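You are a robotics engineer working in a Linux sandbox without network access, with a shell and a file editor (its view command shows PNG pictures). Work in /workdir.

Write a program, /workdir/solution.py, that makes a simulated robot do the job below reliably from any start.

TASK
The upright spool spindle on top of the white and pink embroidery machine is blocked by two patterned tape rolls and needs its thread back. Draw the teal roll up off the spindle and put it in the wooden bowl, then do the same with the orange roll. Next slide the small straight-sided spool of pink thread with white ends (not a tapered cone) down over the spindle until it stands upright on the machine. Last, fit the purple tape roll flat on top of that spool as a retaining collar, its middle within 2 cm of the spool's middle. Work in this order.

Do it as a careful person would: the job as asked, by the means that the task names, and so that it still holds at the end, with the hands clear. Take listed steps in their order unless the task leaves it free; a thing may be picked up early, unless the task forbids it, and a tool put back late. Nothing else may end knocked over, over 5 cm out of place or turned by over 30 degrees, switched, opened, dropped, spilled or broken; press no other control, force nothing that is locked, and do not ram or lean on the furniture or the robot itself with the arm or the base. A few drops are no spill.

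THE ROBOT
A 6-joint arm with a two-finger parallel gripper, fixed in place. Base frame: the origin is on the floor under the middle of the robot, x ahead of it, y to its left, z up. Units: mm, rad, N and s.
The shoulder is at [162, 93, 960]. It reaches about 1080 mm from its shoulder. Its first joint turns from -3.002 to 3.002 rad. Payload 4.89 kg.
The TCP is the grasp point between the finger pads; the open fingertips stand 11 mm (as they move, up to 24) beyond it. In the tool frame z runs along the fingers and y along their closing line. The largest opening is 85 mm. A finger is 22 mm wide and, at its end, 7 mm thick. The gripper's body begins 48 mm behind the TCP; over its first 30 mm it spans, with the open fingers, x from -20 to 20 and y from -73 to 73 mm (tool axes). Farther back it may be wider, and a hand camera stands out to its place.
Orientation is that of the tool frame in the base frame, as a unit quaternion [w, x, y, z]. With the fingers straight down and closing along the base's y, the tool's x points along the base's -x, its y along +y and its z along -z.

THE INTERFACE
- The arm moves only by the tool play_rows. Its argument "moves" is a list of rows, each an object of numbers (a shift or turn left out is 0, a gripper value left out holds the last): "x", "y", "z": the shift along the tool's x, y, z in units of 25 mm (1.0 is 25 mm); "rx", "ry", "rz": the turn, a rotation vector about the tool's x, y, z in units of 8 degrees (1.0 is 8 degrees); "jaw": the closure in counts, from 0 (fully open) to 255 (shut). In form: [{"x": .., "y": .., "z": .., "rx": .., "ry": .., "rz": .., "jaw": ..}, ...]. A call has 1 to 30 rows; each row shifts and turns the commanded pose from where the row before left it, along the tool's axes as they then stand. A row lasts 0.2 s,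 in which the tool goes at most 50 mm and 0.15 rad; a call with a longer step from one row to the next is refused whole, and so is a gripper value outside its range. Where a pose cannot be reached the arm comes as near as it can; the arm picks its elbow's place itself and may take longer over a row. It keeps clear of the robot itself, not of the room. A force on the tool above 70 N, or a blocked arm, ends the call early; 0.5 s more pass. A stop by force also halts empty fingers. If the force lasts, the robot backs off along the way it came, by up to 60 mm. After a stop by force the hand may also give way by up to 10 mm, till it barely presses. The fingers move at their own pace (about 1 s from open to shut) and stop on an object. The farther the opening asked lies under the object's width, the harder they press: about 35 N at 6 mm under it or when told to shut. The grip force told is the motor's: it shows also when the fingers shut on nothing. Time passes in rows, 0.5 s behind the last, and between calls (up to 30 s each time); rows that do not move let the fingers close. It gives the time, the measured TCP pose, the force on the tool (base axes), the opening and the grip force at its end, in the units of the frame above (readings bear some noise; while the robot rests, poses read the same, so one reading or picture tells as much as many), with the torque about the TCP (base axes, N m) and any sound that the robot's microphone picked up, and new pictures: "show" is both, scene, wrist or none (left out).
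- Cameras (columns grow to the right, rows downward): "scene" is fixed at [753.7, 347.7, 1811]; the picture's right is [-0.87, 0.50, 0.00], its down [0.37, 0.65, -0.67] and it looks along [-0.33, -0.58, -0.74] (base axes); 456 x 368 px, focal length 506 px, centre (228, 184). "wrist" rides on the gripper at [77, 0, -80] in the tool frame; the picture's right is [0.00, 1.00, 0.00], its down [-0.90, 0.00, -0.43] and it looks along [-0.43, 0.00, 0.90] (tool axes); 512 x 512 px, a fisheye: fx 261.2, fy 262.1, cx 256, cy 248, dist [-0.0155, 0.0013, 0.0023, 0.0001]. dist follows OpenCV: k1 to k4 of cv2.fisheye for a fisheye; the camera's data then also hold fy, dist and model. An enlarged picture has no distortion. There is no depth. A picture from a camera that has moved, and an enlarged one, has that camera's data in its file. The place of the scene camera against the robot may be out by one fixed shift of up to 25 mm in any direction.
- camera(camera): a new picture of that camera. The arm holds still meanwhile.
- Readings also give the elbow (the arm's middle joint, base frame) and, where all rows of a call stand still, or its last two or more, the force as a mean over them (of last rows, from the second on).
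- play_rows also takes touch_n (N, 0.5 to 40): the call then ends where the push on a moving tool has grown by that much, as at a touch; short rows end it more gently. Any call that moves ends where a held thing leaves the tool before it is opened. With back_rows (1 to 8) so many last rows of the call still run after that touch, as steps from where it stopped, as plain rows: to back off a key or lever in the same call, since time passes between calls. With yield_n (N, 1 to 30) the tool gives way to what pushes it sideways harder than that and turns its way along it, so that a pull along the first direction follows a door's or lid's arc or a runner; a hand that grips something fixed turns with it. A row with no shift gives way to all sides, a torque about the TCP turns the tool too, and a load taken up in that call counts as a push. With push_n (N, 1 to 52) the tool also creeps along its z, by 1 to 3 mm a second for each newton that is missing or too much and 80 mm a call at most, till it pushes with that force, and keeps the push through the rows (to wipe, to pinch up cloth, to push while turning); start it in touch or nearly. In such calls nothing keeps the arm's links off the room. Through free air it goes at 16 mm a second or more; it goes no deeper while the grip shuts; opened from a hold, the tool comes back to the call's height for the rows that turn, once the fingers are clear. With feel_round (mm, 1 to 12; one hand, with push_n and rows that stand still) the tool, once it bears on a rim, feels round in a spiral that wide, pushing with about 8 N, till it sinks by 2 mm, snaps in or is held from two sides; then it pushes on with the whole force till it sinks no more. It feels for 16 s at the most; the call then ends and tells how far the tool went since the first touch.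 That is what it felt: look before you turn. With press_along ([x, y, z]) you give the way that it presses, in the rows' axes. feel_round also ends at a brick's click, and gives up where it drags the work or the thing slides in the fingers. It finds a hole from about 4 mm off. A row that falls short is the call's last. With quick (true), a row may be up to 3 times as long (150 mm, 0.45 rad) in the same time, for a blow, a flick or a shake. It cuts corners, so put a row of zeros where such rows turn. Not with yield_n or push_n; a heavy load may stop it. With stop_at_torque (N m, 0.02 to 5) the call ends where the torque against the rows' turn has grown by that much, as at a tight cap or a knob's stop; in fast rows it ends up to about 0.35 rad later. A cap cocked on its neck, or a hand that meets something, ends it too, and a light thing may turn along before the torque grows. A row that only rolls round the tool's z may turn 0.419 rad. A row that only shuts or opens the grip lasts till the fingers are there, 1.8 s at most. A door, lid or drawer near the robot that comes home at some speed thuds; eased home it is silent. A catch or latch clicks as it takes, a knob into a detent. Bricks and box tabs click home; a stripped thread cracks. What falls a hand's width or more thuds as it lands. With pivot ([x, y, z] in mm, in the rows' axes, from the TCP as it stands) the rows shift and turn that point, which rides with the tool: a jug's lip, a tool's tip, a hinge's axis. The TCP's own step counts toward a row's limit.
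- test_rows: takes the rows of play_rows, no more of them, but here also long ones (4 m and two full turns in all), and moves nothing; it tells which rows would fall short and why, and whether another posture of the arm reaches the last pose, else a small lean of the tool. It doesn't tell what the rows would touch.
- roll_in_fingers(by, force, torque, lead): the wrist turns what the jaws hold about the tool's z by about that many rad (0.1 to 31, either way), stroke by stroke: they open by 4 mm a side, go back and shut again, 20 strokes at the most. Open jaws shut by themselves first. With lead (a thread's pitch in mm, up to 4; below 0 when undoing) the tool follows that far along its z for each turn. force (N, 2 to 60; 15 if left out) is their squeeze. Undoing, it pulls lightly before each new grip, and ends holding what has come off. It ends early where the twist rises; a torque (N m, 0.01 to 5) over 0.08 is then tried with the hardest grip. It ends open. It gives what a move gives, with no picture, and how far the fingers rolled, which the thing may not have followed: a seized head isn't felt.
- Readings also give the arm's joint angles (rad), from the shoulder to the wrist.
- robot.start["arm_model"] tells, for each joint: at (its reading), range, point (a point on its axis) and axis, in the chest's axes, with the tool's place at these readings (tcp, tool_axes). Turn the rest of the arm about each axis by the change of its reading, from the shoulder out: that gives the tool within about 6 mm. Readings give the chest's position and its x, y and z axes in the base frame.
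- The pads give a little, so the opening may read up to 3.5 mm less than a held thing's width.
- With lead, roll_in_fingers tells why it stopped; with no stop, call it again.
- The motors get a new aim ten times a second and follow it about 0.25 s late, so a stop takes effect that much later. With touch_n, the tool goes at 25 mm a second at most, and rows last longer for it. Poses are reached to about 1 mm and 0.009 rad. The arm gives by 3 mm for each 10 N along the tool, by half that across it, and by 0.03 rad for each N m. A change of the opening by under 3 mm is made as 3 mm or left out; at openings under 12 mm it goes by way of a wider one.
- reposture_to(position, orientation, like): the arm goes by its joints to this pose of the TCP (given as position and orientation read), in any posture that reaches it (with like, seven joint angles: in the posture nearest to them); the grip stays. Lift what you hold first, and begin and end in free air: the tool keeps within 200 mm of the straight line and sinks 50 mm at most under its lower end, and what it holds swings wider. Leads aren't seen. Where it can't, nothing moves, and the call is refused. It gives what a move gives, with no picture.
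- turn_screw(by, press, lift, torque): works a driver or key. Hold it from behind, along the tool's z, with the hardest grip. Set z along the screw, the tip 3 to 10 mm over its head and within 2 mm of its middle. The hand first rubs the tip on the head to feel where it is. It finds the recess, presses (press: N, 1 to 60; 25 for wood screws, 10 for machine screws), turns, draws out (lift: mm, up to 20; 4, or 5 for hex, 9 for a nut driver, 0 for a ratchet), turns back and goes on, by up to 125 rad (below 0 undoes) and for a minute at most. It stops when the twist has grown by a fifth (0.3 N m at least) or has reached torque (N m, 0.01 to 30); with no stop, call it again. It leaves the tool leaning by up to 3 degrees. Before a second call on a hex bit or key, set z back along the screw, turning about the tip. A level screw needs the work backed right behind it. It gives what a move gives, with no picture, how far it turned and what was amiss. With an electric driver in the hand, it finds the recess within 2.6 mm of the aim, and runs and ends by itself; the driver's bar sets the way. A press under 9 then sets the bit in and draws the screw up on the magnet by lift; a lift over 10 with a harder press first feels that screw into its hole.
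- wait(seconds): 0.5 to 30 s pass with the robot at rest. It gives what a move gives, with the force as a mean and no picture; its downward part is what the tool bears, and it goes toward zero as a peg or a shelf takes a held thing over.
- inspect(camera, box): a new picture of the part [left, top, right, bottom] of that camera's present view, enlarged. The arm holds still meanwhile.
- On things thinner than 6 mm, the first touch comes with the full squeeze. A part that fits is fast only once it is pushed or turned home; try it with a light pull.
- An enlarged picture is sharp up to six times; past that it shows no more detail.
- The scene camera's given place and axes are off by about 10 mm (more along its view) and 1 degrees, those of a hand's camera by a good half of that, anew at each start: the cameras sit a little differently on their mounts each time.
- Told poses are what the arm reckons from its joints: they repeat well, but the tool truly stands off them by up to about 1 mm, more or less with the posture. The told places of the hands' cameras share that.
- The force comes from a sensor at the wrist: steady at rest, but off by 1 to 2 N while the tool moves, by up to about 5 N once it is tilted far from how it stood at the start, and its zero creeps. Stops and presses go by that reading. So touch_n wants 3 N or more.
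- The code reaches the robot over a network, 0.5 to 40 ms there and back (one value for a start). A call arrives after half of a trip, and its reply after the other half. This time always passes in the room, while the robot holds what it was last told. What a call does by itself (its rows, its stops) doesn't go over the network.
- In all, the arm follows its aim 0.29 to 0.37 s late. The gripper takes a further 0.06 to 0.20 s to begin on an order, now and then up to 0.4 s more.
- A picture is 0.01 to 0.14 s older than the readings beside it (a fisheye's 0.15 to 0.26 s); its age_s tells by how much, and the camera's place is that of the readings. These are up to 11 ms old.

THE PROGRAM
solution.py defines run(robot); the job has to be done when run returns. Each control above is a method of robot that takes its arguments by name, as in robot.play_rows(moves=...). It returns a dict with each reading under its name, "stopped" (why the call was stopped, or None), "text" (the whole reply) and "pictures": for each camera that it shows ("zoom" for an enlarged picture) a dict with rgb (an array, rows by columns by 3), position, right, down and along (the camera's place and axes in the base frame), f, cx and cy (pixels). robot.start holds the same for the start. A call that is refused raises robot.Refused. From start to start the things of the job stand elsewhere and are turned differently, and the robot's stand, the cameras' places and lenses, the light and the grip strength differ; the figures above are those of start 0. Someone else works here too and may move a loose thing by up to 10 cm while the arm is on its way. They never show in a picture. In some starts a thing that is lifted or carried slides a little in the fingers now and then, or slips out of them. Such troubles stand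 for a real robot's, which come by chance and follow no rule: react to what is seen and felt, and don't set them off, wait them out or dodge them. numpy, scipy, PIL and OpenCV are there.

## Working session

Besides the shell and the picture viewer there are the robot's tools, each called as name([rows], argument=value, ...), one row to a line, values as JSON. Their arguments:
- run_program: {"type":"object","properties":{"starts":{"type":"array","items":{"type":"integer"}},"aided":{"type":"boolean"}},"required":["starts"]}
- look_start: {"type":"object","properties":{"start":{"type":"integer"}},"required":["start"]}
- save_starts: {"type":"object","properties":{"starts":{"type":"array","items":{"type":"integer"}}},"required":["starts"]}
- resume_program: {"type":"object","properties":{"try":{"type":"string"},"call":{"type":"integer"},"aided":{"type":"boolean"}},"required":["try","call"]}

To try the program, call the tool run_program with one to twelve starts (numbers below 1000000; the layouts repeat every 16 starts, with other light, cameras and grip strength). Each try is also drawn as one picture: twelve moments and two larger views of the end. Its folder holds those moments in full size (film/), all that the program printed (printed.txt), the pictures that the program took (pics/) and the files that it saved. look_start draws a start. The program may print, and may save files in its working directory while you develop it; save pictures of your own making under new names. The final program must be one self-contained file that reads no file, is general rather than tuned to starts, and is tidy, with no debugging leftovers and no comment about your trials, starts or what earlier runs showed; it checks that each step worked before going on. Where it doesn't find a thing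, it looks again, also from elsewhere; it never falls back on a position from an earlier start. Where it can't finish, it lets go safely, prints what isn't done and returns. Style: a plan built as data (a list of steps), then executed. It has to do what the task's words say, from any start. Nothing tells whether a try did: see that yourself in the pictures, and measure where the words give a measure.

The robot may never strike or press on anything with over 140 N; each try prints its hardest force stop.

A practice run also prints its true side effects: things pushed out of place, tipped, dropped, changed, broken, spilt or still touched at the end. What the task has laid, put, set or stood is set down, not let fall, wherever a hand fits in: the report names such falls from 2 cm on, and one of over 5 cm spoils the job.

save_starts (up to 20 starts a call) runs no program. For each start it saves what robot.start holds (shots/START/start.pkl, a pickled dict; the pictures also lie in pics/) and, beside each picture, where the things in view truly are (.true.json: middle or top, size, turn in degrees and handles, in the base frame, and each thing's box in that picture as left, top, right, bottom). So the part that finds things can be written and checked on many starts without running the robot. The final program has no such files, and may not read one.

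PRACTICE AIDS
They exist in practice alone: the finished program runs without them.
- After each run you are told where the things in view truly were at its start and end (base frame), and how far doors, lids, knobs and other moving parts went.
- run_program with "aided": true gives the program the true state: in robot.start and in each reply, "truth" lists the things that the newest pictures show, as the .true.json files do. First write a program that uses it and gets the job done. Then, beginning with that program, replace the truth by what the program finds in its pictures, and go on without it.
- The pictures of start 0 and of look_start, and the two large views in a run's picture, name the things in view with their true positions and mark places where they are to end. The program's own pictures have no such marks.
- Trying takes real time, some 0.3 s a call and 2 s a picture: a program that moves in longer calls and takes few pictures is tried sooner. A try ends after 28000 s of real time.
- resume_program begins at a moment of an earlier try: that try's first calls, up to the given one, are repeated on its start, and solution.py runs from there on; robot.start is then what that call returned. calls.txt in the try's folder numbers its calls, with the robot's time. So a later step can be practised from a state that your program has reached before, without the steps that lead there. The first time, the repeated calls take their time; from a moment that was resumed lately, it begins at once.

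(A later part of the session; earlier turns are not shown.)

View /tmp/scene0.png

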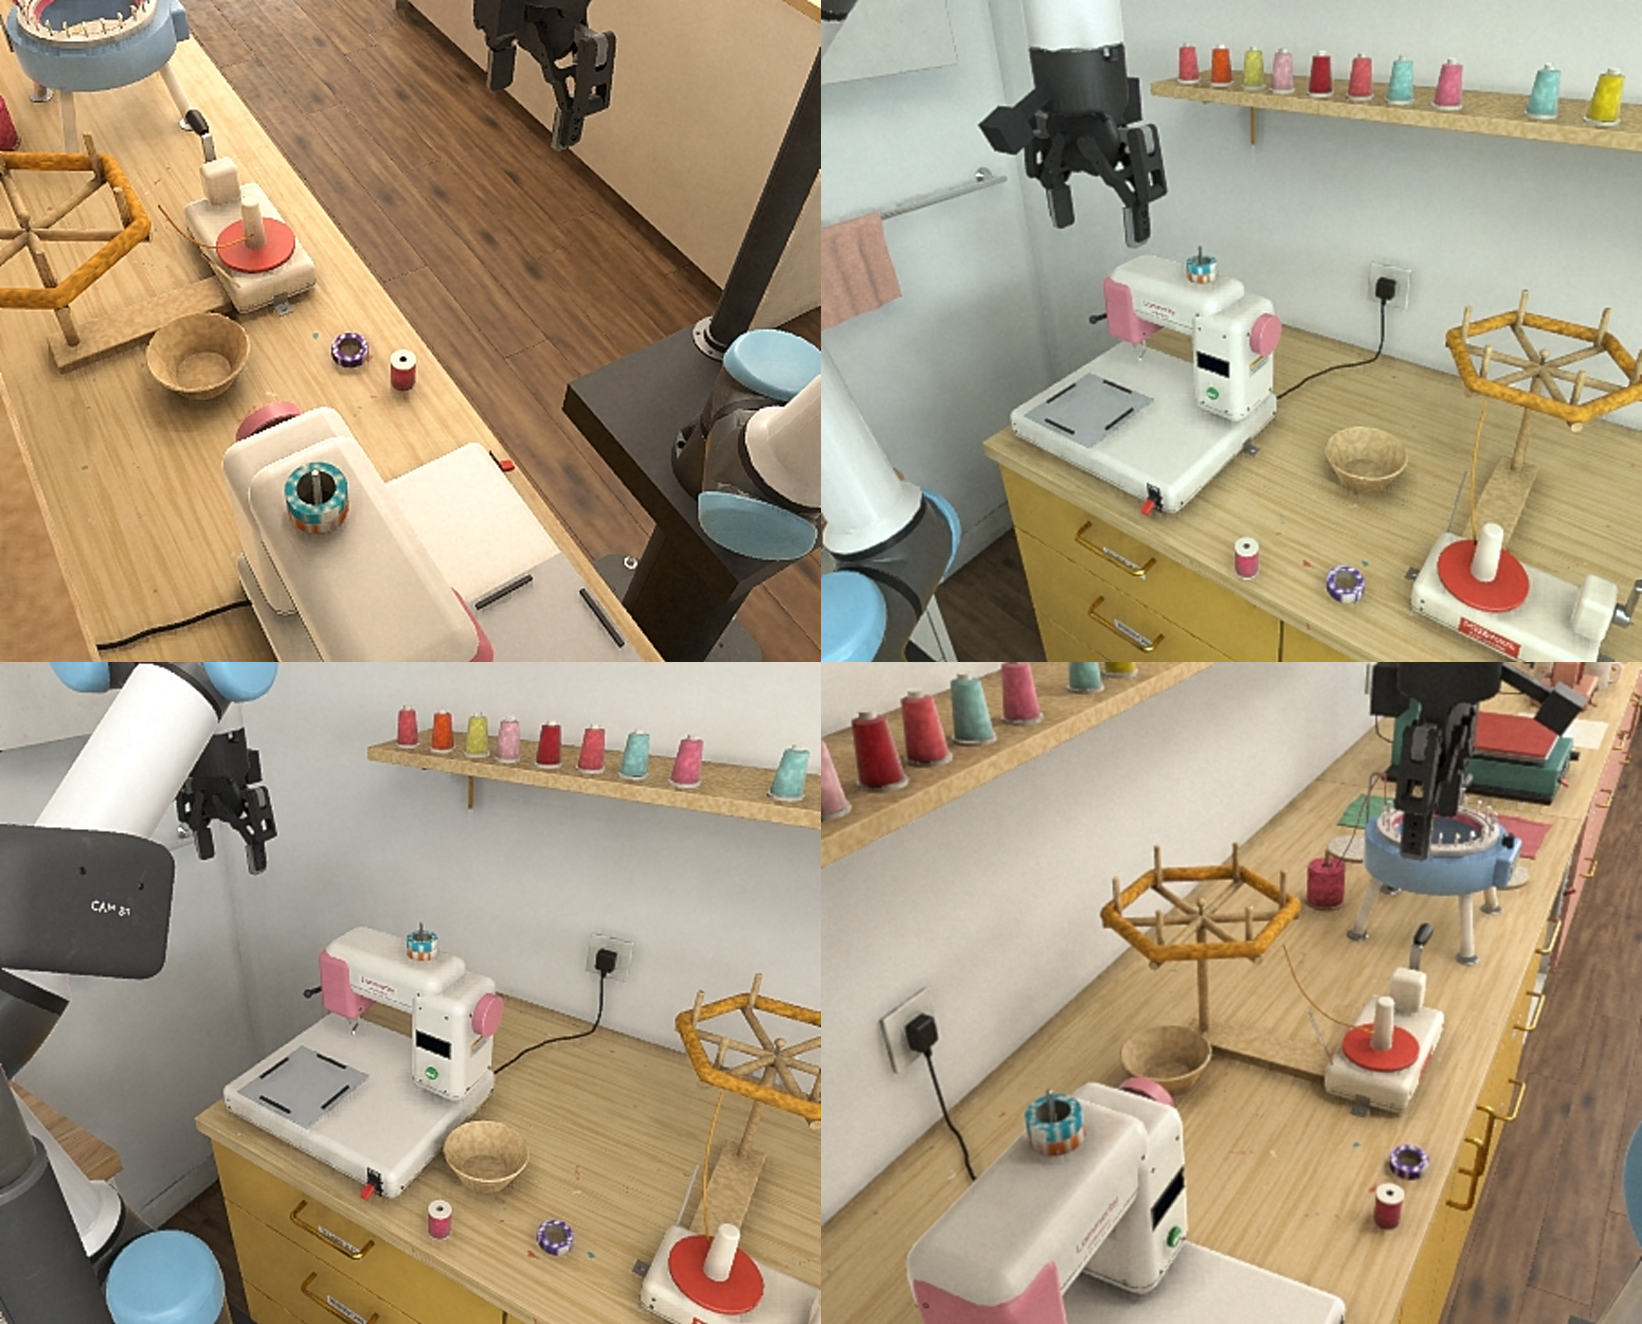

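View /tmp/wrist0.png

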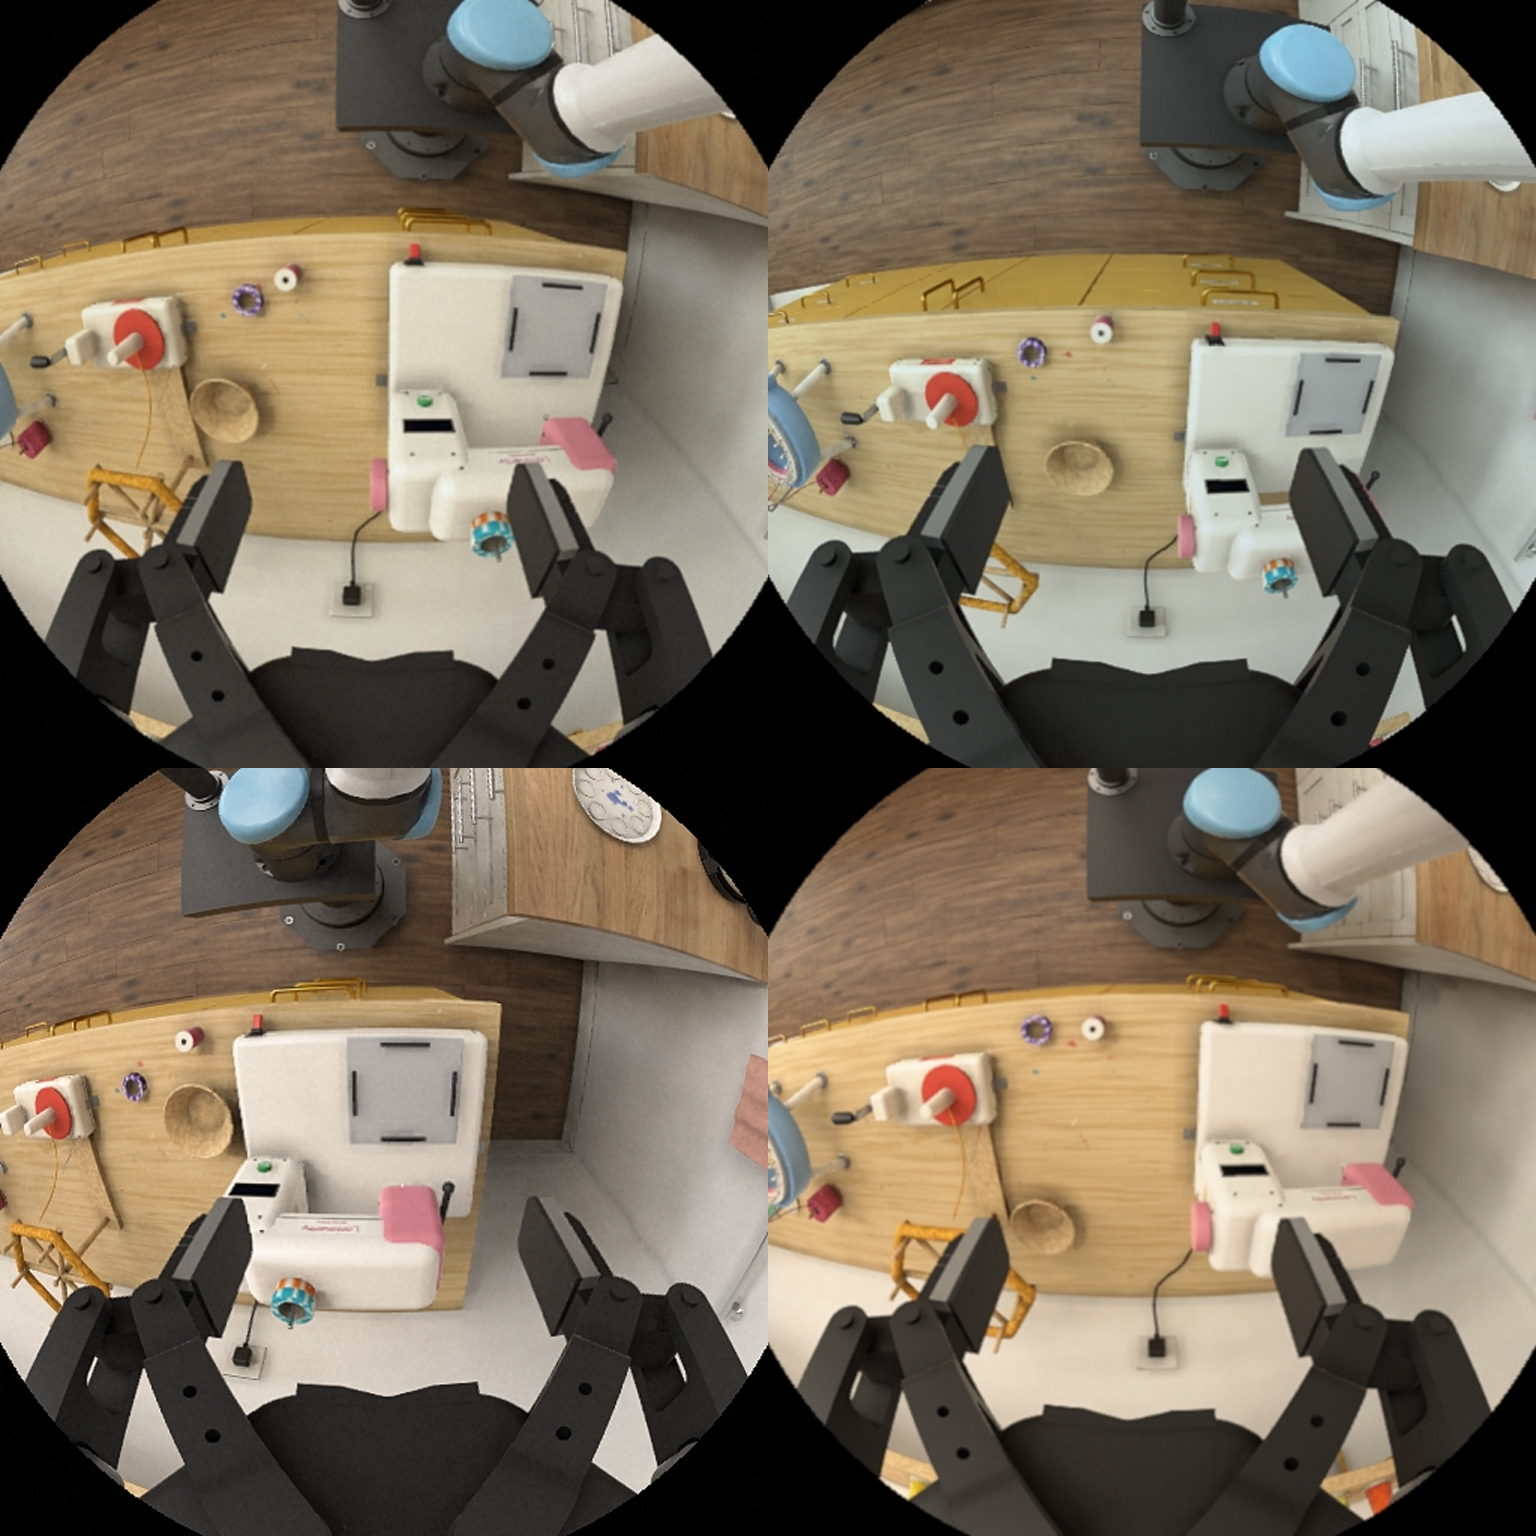

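View /tmp/scene1.png

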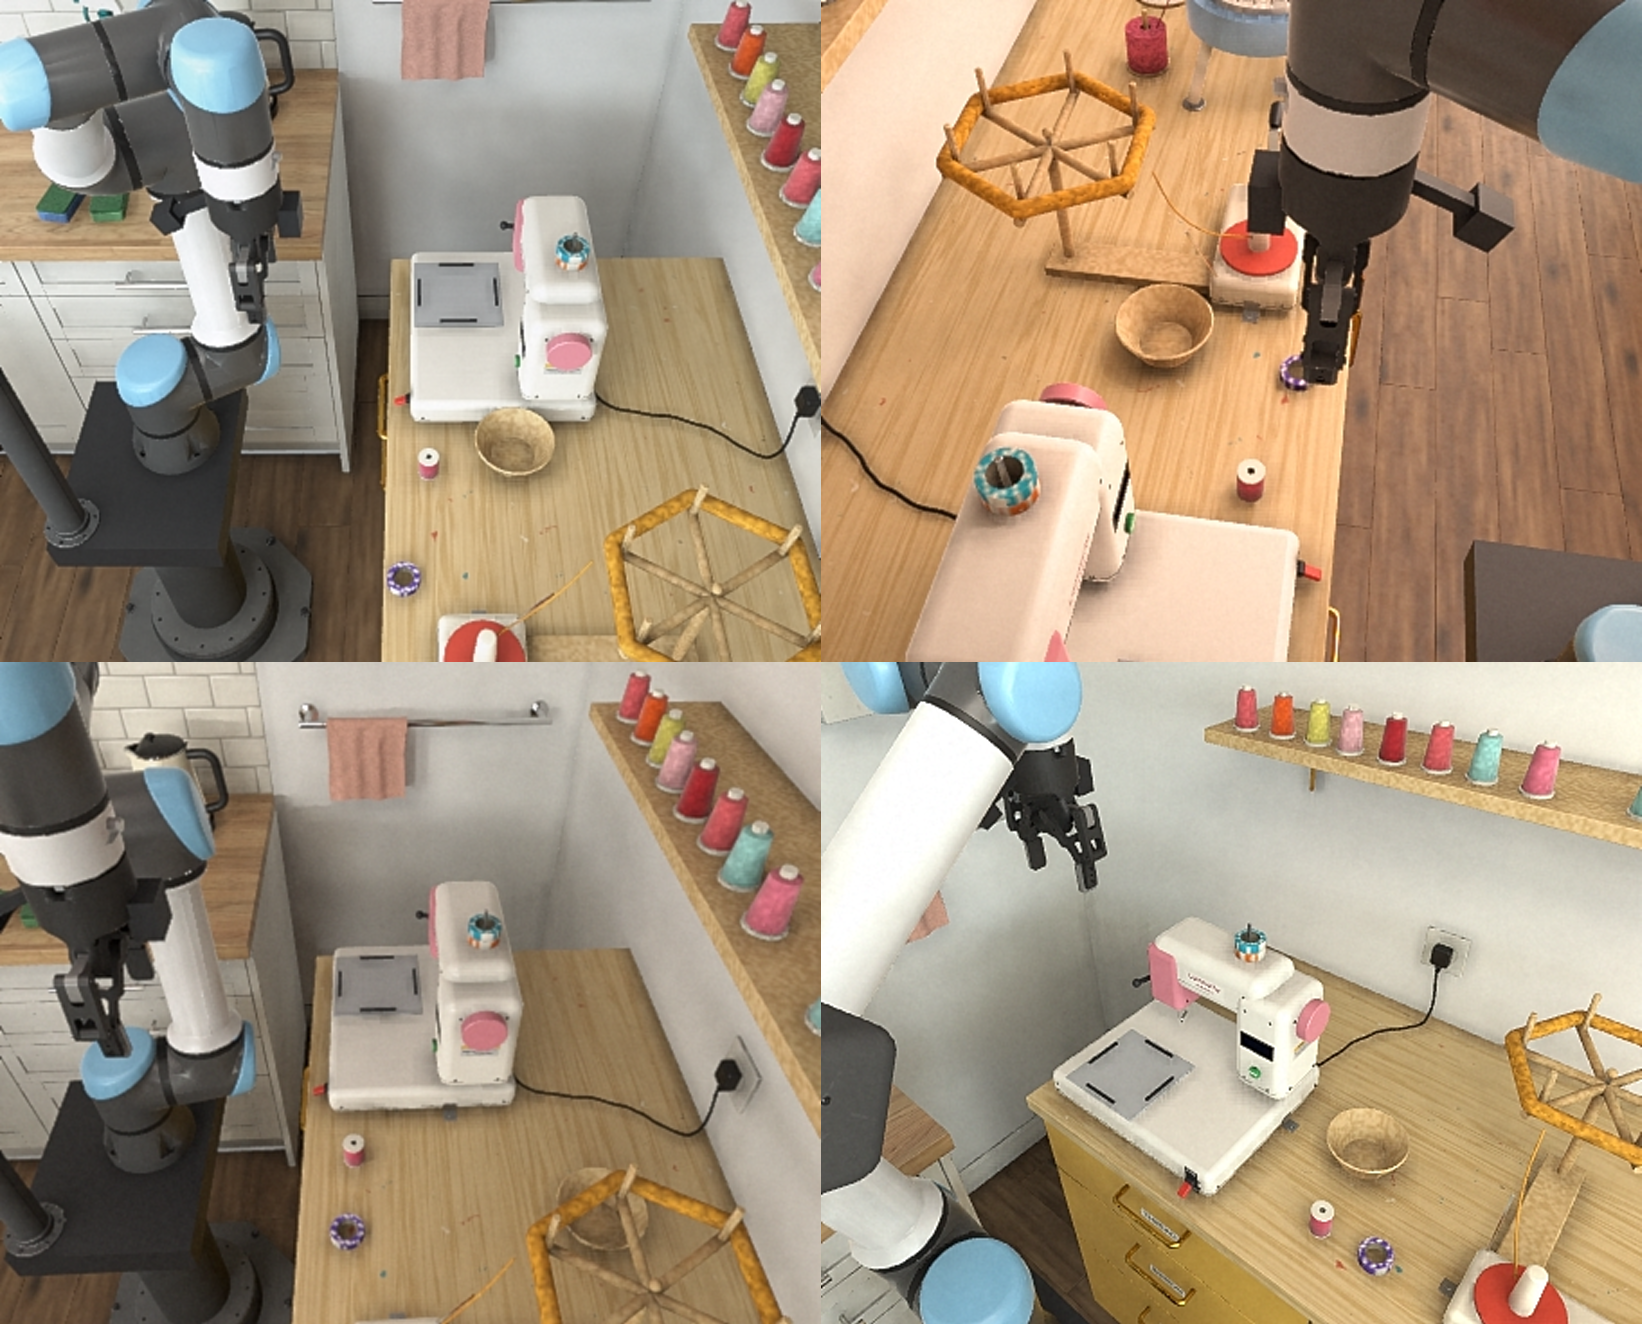

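View /tmp/wrist1.png

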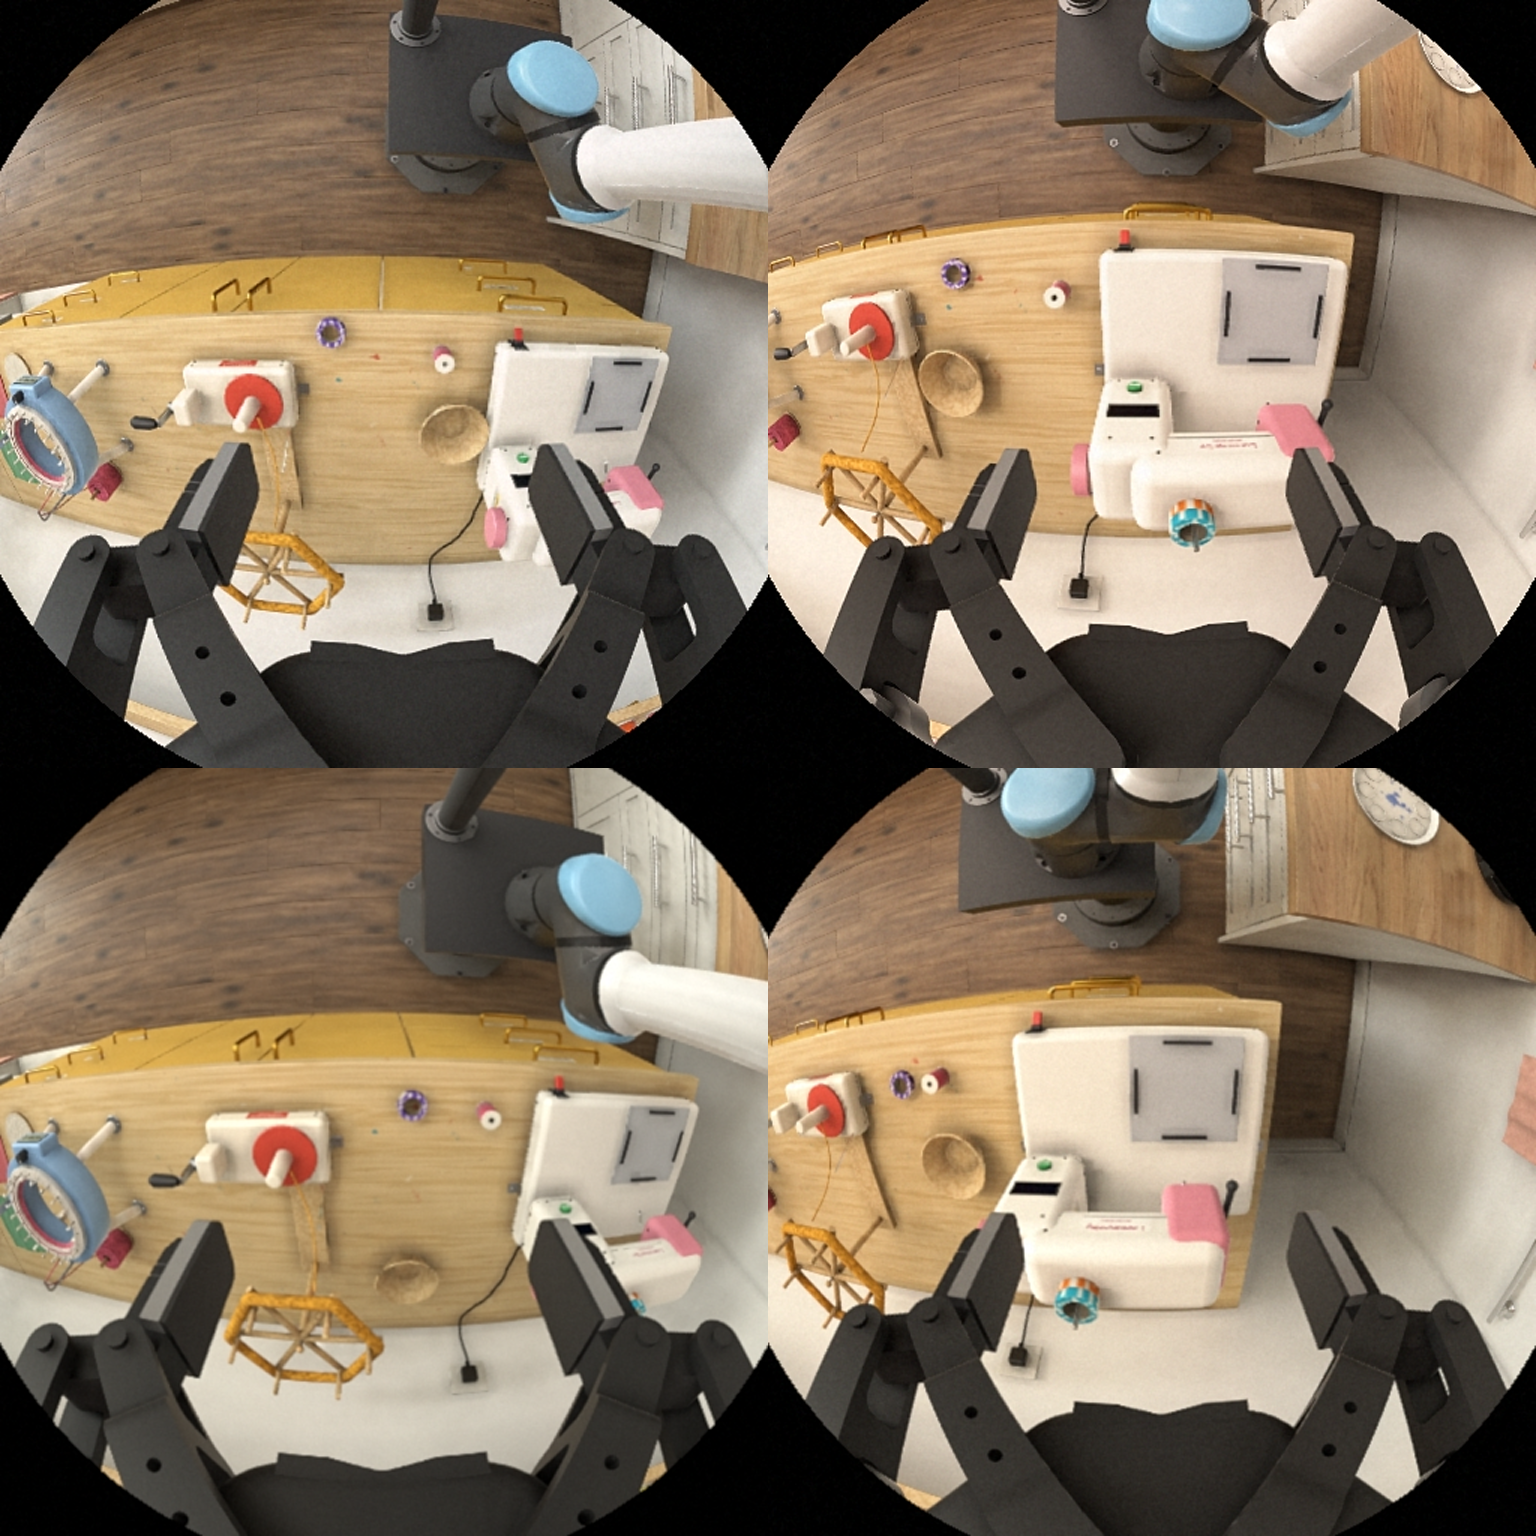

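View /tmp/scene2.png

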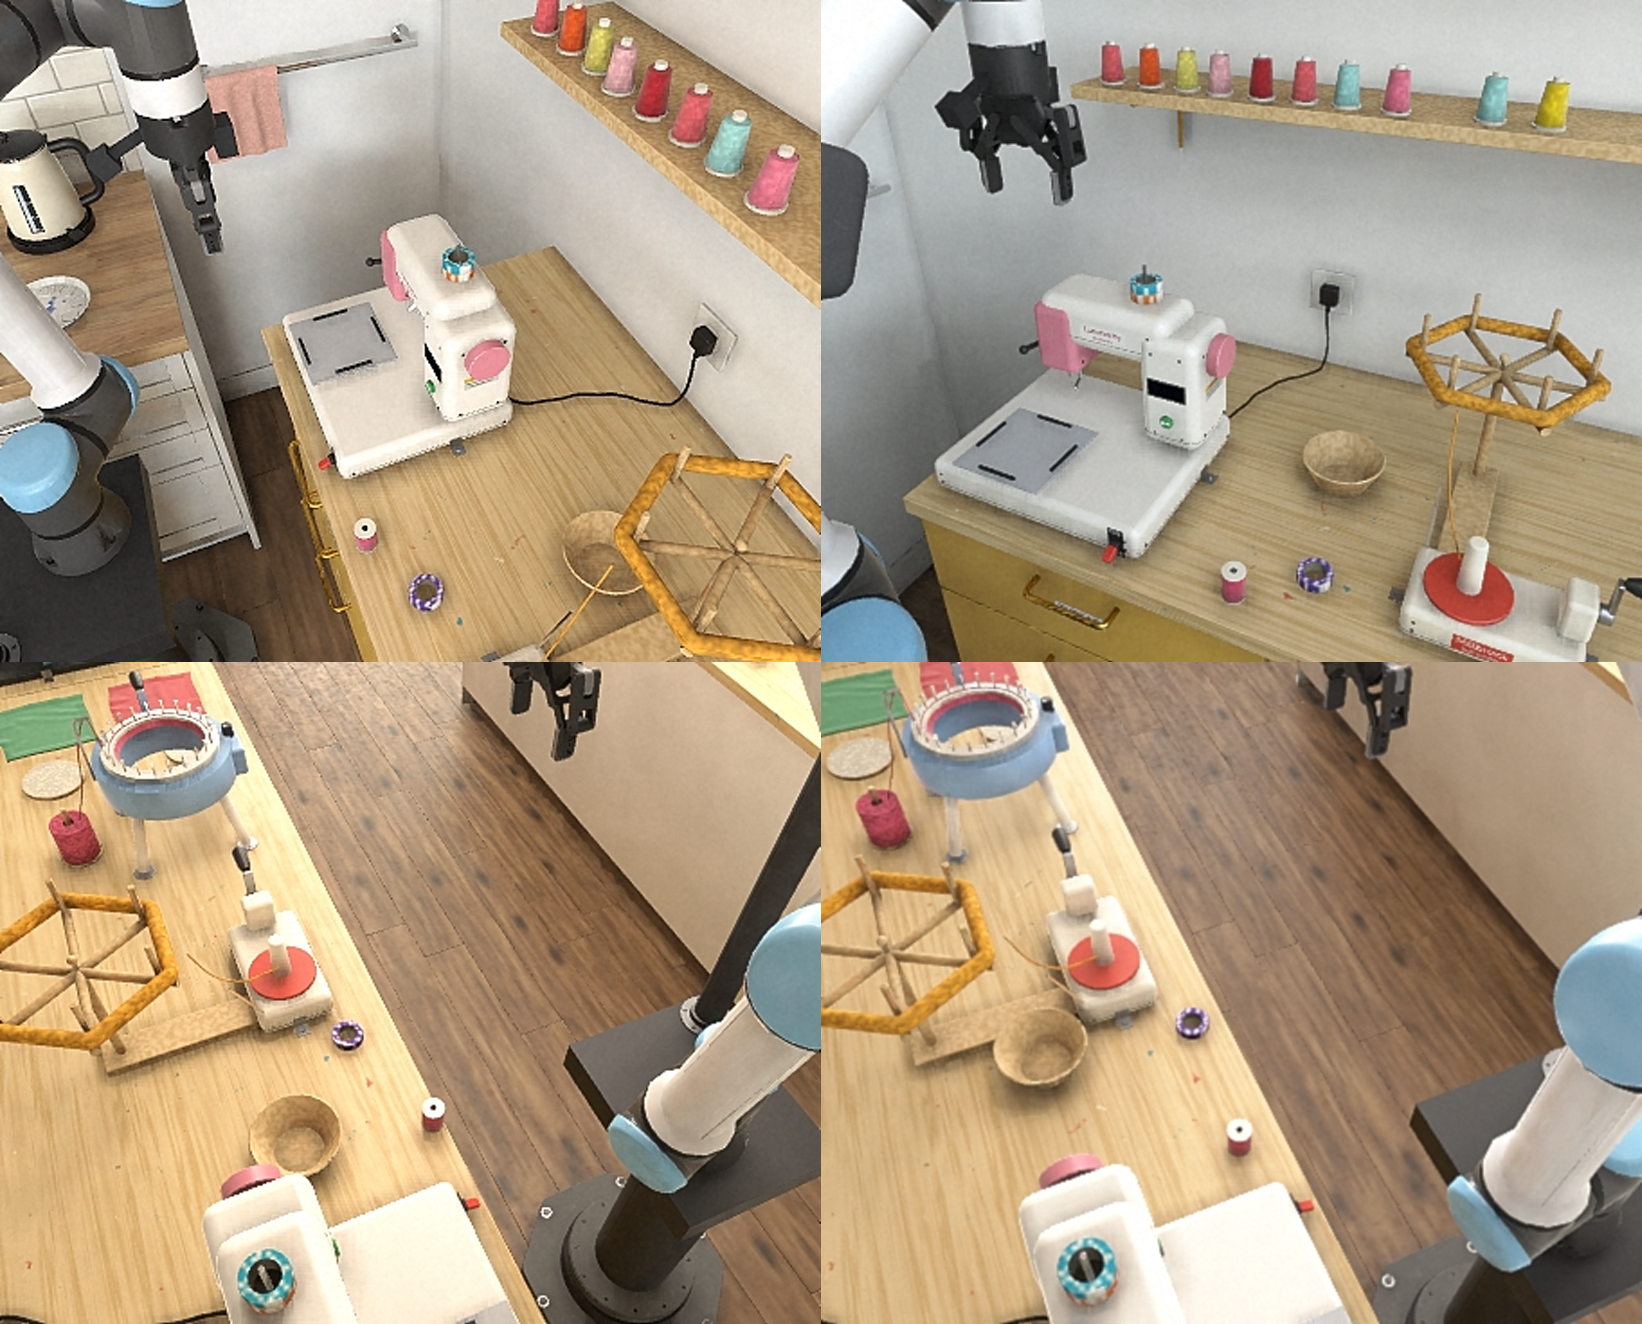

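View /tmp/scene3.png

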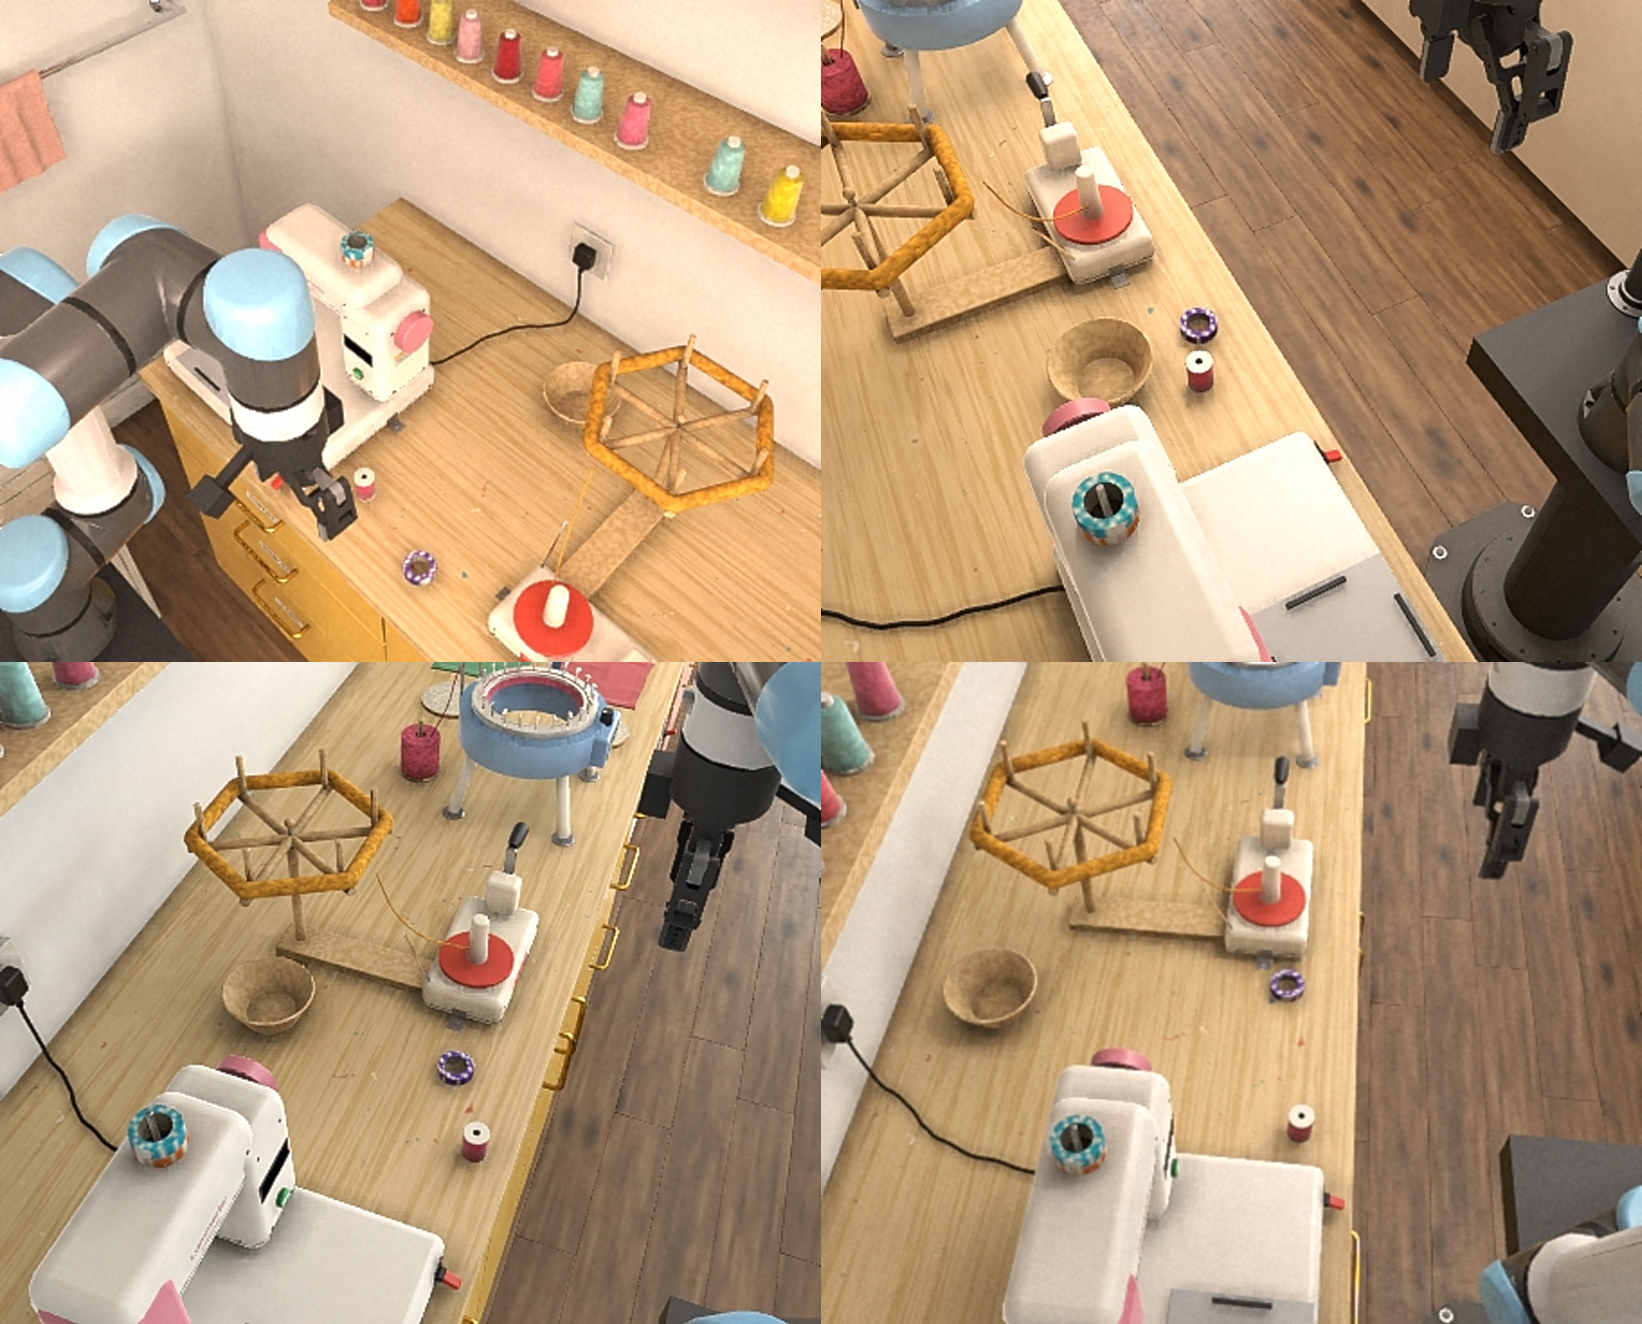

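View /tmp/wrist3.png

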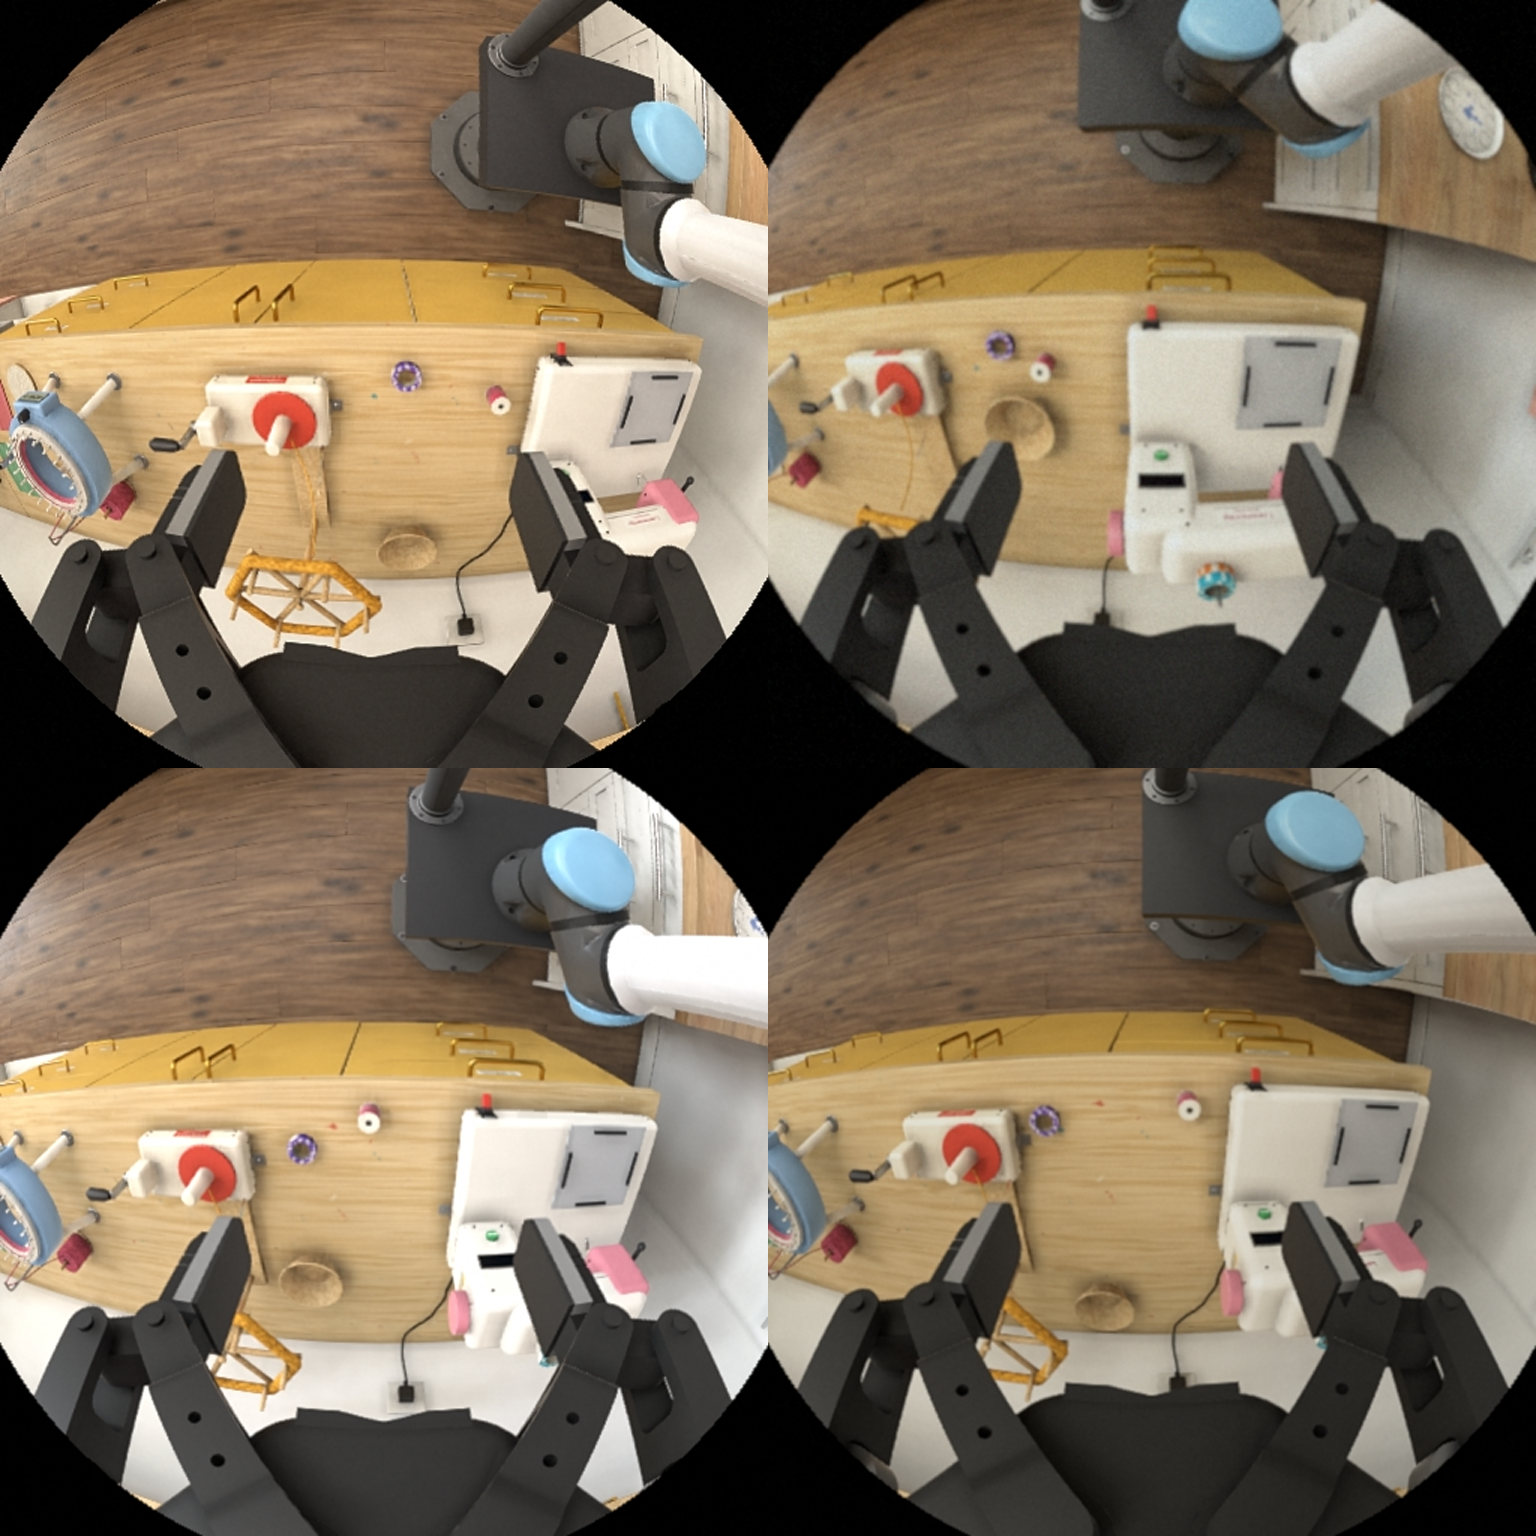

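```bash
cd /workdir; cat > solution.py <<'E'
import numpy as np, cv2, pickle
from scipy.spatial.transform import Rotation as Rot
def quatR(q): return Rot.from_quat([q[1],q[2],q[3],q[0]]).as_matrix()
DOWN=np.diag([-1.,1,-1])
def yawR(a): return Rot.from_euler('z',a,degrees=True).as_matrix()@DOWN
def project(pic,P):
    d=np.asarray(P,float)-pic['position']
    x,y,z=d@pic['right'],d@pic['down'],d@pic['along']
    if pic.get('model')=='fisheye':
        r=np.hypot(x,y); t=np.arctan2(r,z); k=pic['dist']
        td=t*(1+k[0]*t**2+k[1]*t**4+k[2]*t**6+k[3]*t**8)
        return np.array([pic['cx']+pic['f']*td*x/r,pic['cy']+pic['fy']*td*y/r])
    return np.array([pic['cx']+pic['f']*x/z,pic['cy']+pic['f']*y/z])
class A:
    def __init__(s,r): s.r=r; s.last=r.start
    def move(s,p,R,step=35,**kw):
        p0=np.array(s.last['position']); R0=quatR(s.last['orientation'])
        rv=Rot.from_matrix(R0.T@R).as_rotvec()
        n=int(max(1,np.ceil(np.linalg.norm(p-p0)/step),np.ceil(np.linalg.norm(rv)/0.13)))
        rows=[];Rc=R0
        for i in range(n):
            d=Rc.T@(p-p0)/n/25; w=np.degrees(rv/n)/8
            rows.append(dict(x=d[0],y=d[1],z=d[2],rx=w[0],ry=w[1],rz=w[2]))
            Rc=Rc@Rot.from_rotvec(rv/n).as_matrix()
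        s.last=s.r.play_rows(moves=[{k:float(v) for k,v in r.items()} for r in rows],**kw)
        print('move',np.round(p,1),'->',s.last['position'],s.last['stopped'],np.round(np.degrees(Rot.from_matrix(R.T@quatR(s.last['orientation'])).as_rotvec()),2),s.last['wrist_force'],s.last['time'])
        return s.last
    def zoom(s,pic,P,h,cam='wrist'):
        u,v=project(pic,P)
        o=s.r.inspect(camera=cam,box=[int(u-h),int(v-h),int(u+h),int(v+h)])
        z=o['pictures']['zoom']; print(o['text']); print(list(o.keys()),{k:(v if k!='rgb' else v.shape) for k,v in z.items()})
def run(robot):
    a=A(robot)
    T=robot.start['truth']
    pin=np.array([t for t in T if 'pin' in t['name']][0]['top'])
    sp=np.array([t for t in T if 'thread spool' in t['name']][0]['centre'])
    pu=np.array([t for t in T if 'washi' in t['name'] and t['centre'][2]<1000][0]['centre'])
    bowl=np.array([t for t in T if 'bowl' in t['name']][0]['centre'])
    o=a.move(pin+[-30,0,100],yawR(0),show='both'); print(o['text'])
    a.zoom(o['pictures']['wrist'],pin+[0,0,30],70)
    a.zoom(o['pictures']['scene'],pin+[0,0,30],35,'scene')
    o=a.move(pin+[-90,0,40],yawR(0),show='wrist')
    a.zoom(o['pictures']['wrist'],pin+[0,0,30],60)
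    o=a.move(pin+[0,0,100],yawR(0))
    o=a.move(pin+[0,0,100],yawR(80),show='both')
    a.zoom(o['pictures']['wrist'],pin+[0,0,30],70)
    o=a.move(pin+[0,0,100],yawR(-80),show='both')
    a.zoom(o['pictures']['wrist'],pin+[0,0,30],70)
    o=a.move(np.array([sp[0],sp[1],1255]),yawR(0))
    o=a.move(sp+[0,0,80],yawR(0),show='both')
    a.zoom(o['pictures']['wrist'],sp,60)
    o=a.move(pu+[0,0,96],yawR(0),show='wrist')
    a.zoom(o['pictures']['wrist'],pu,60)
    o=a.move(bowl+[0,0,150],yawR(0),show='both')
    a.zoom(o['pictures']['wrist'],bowl,100)
E
```

```text
(no output)
```

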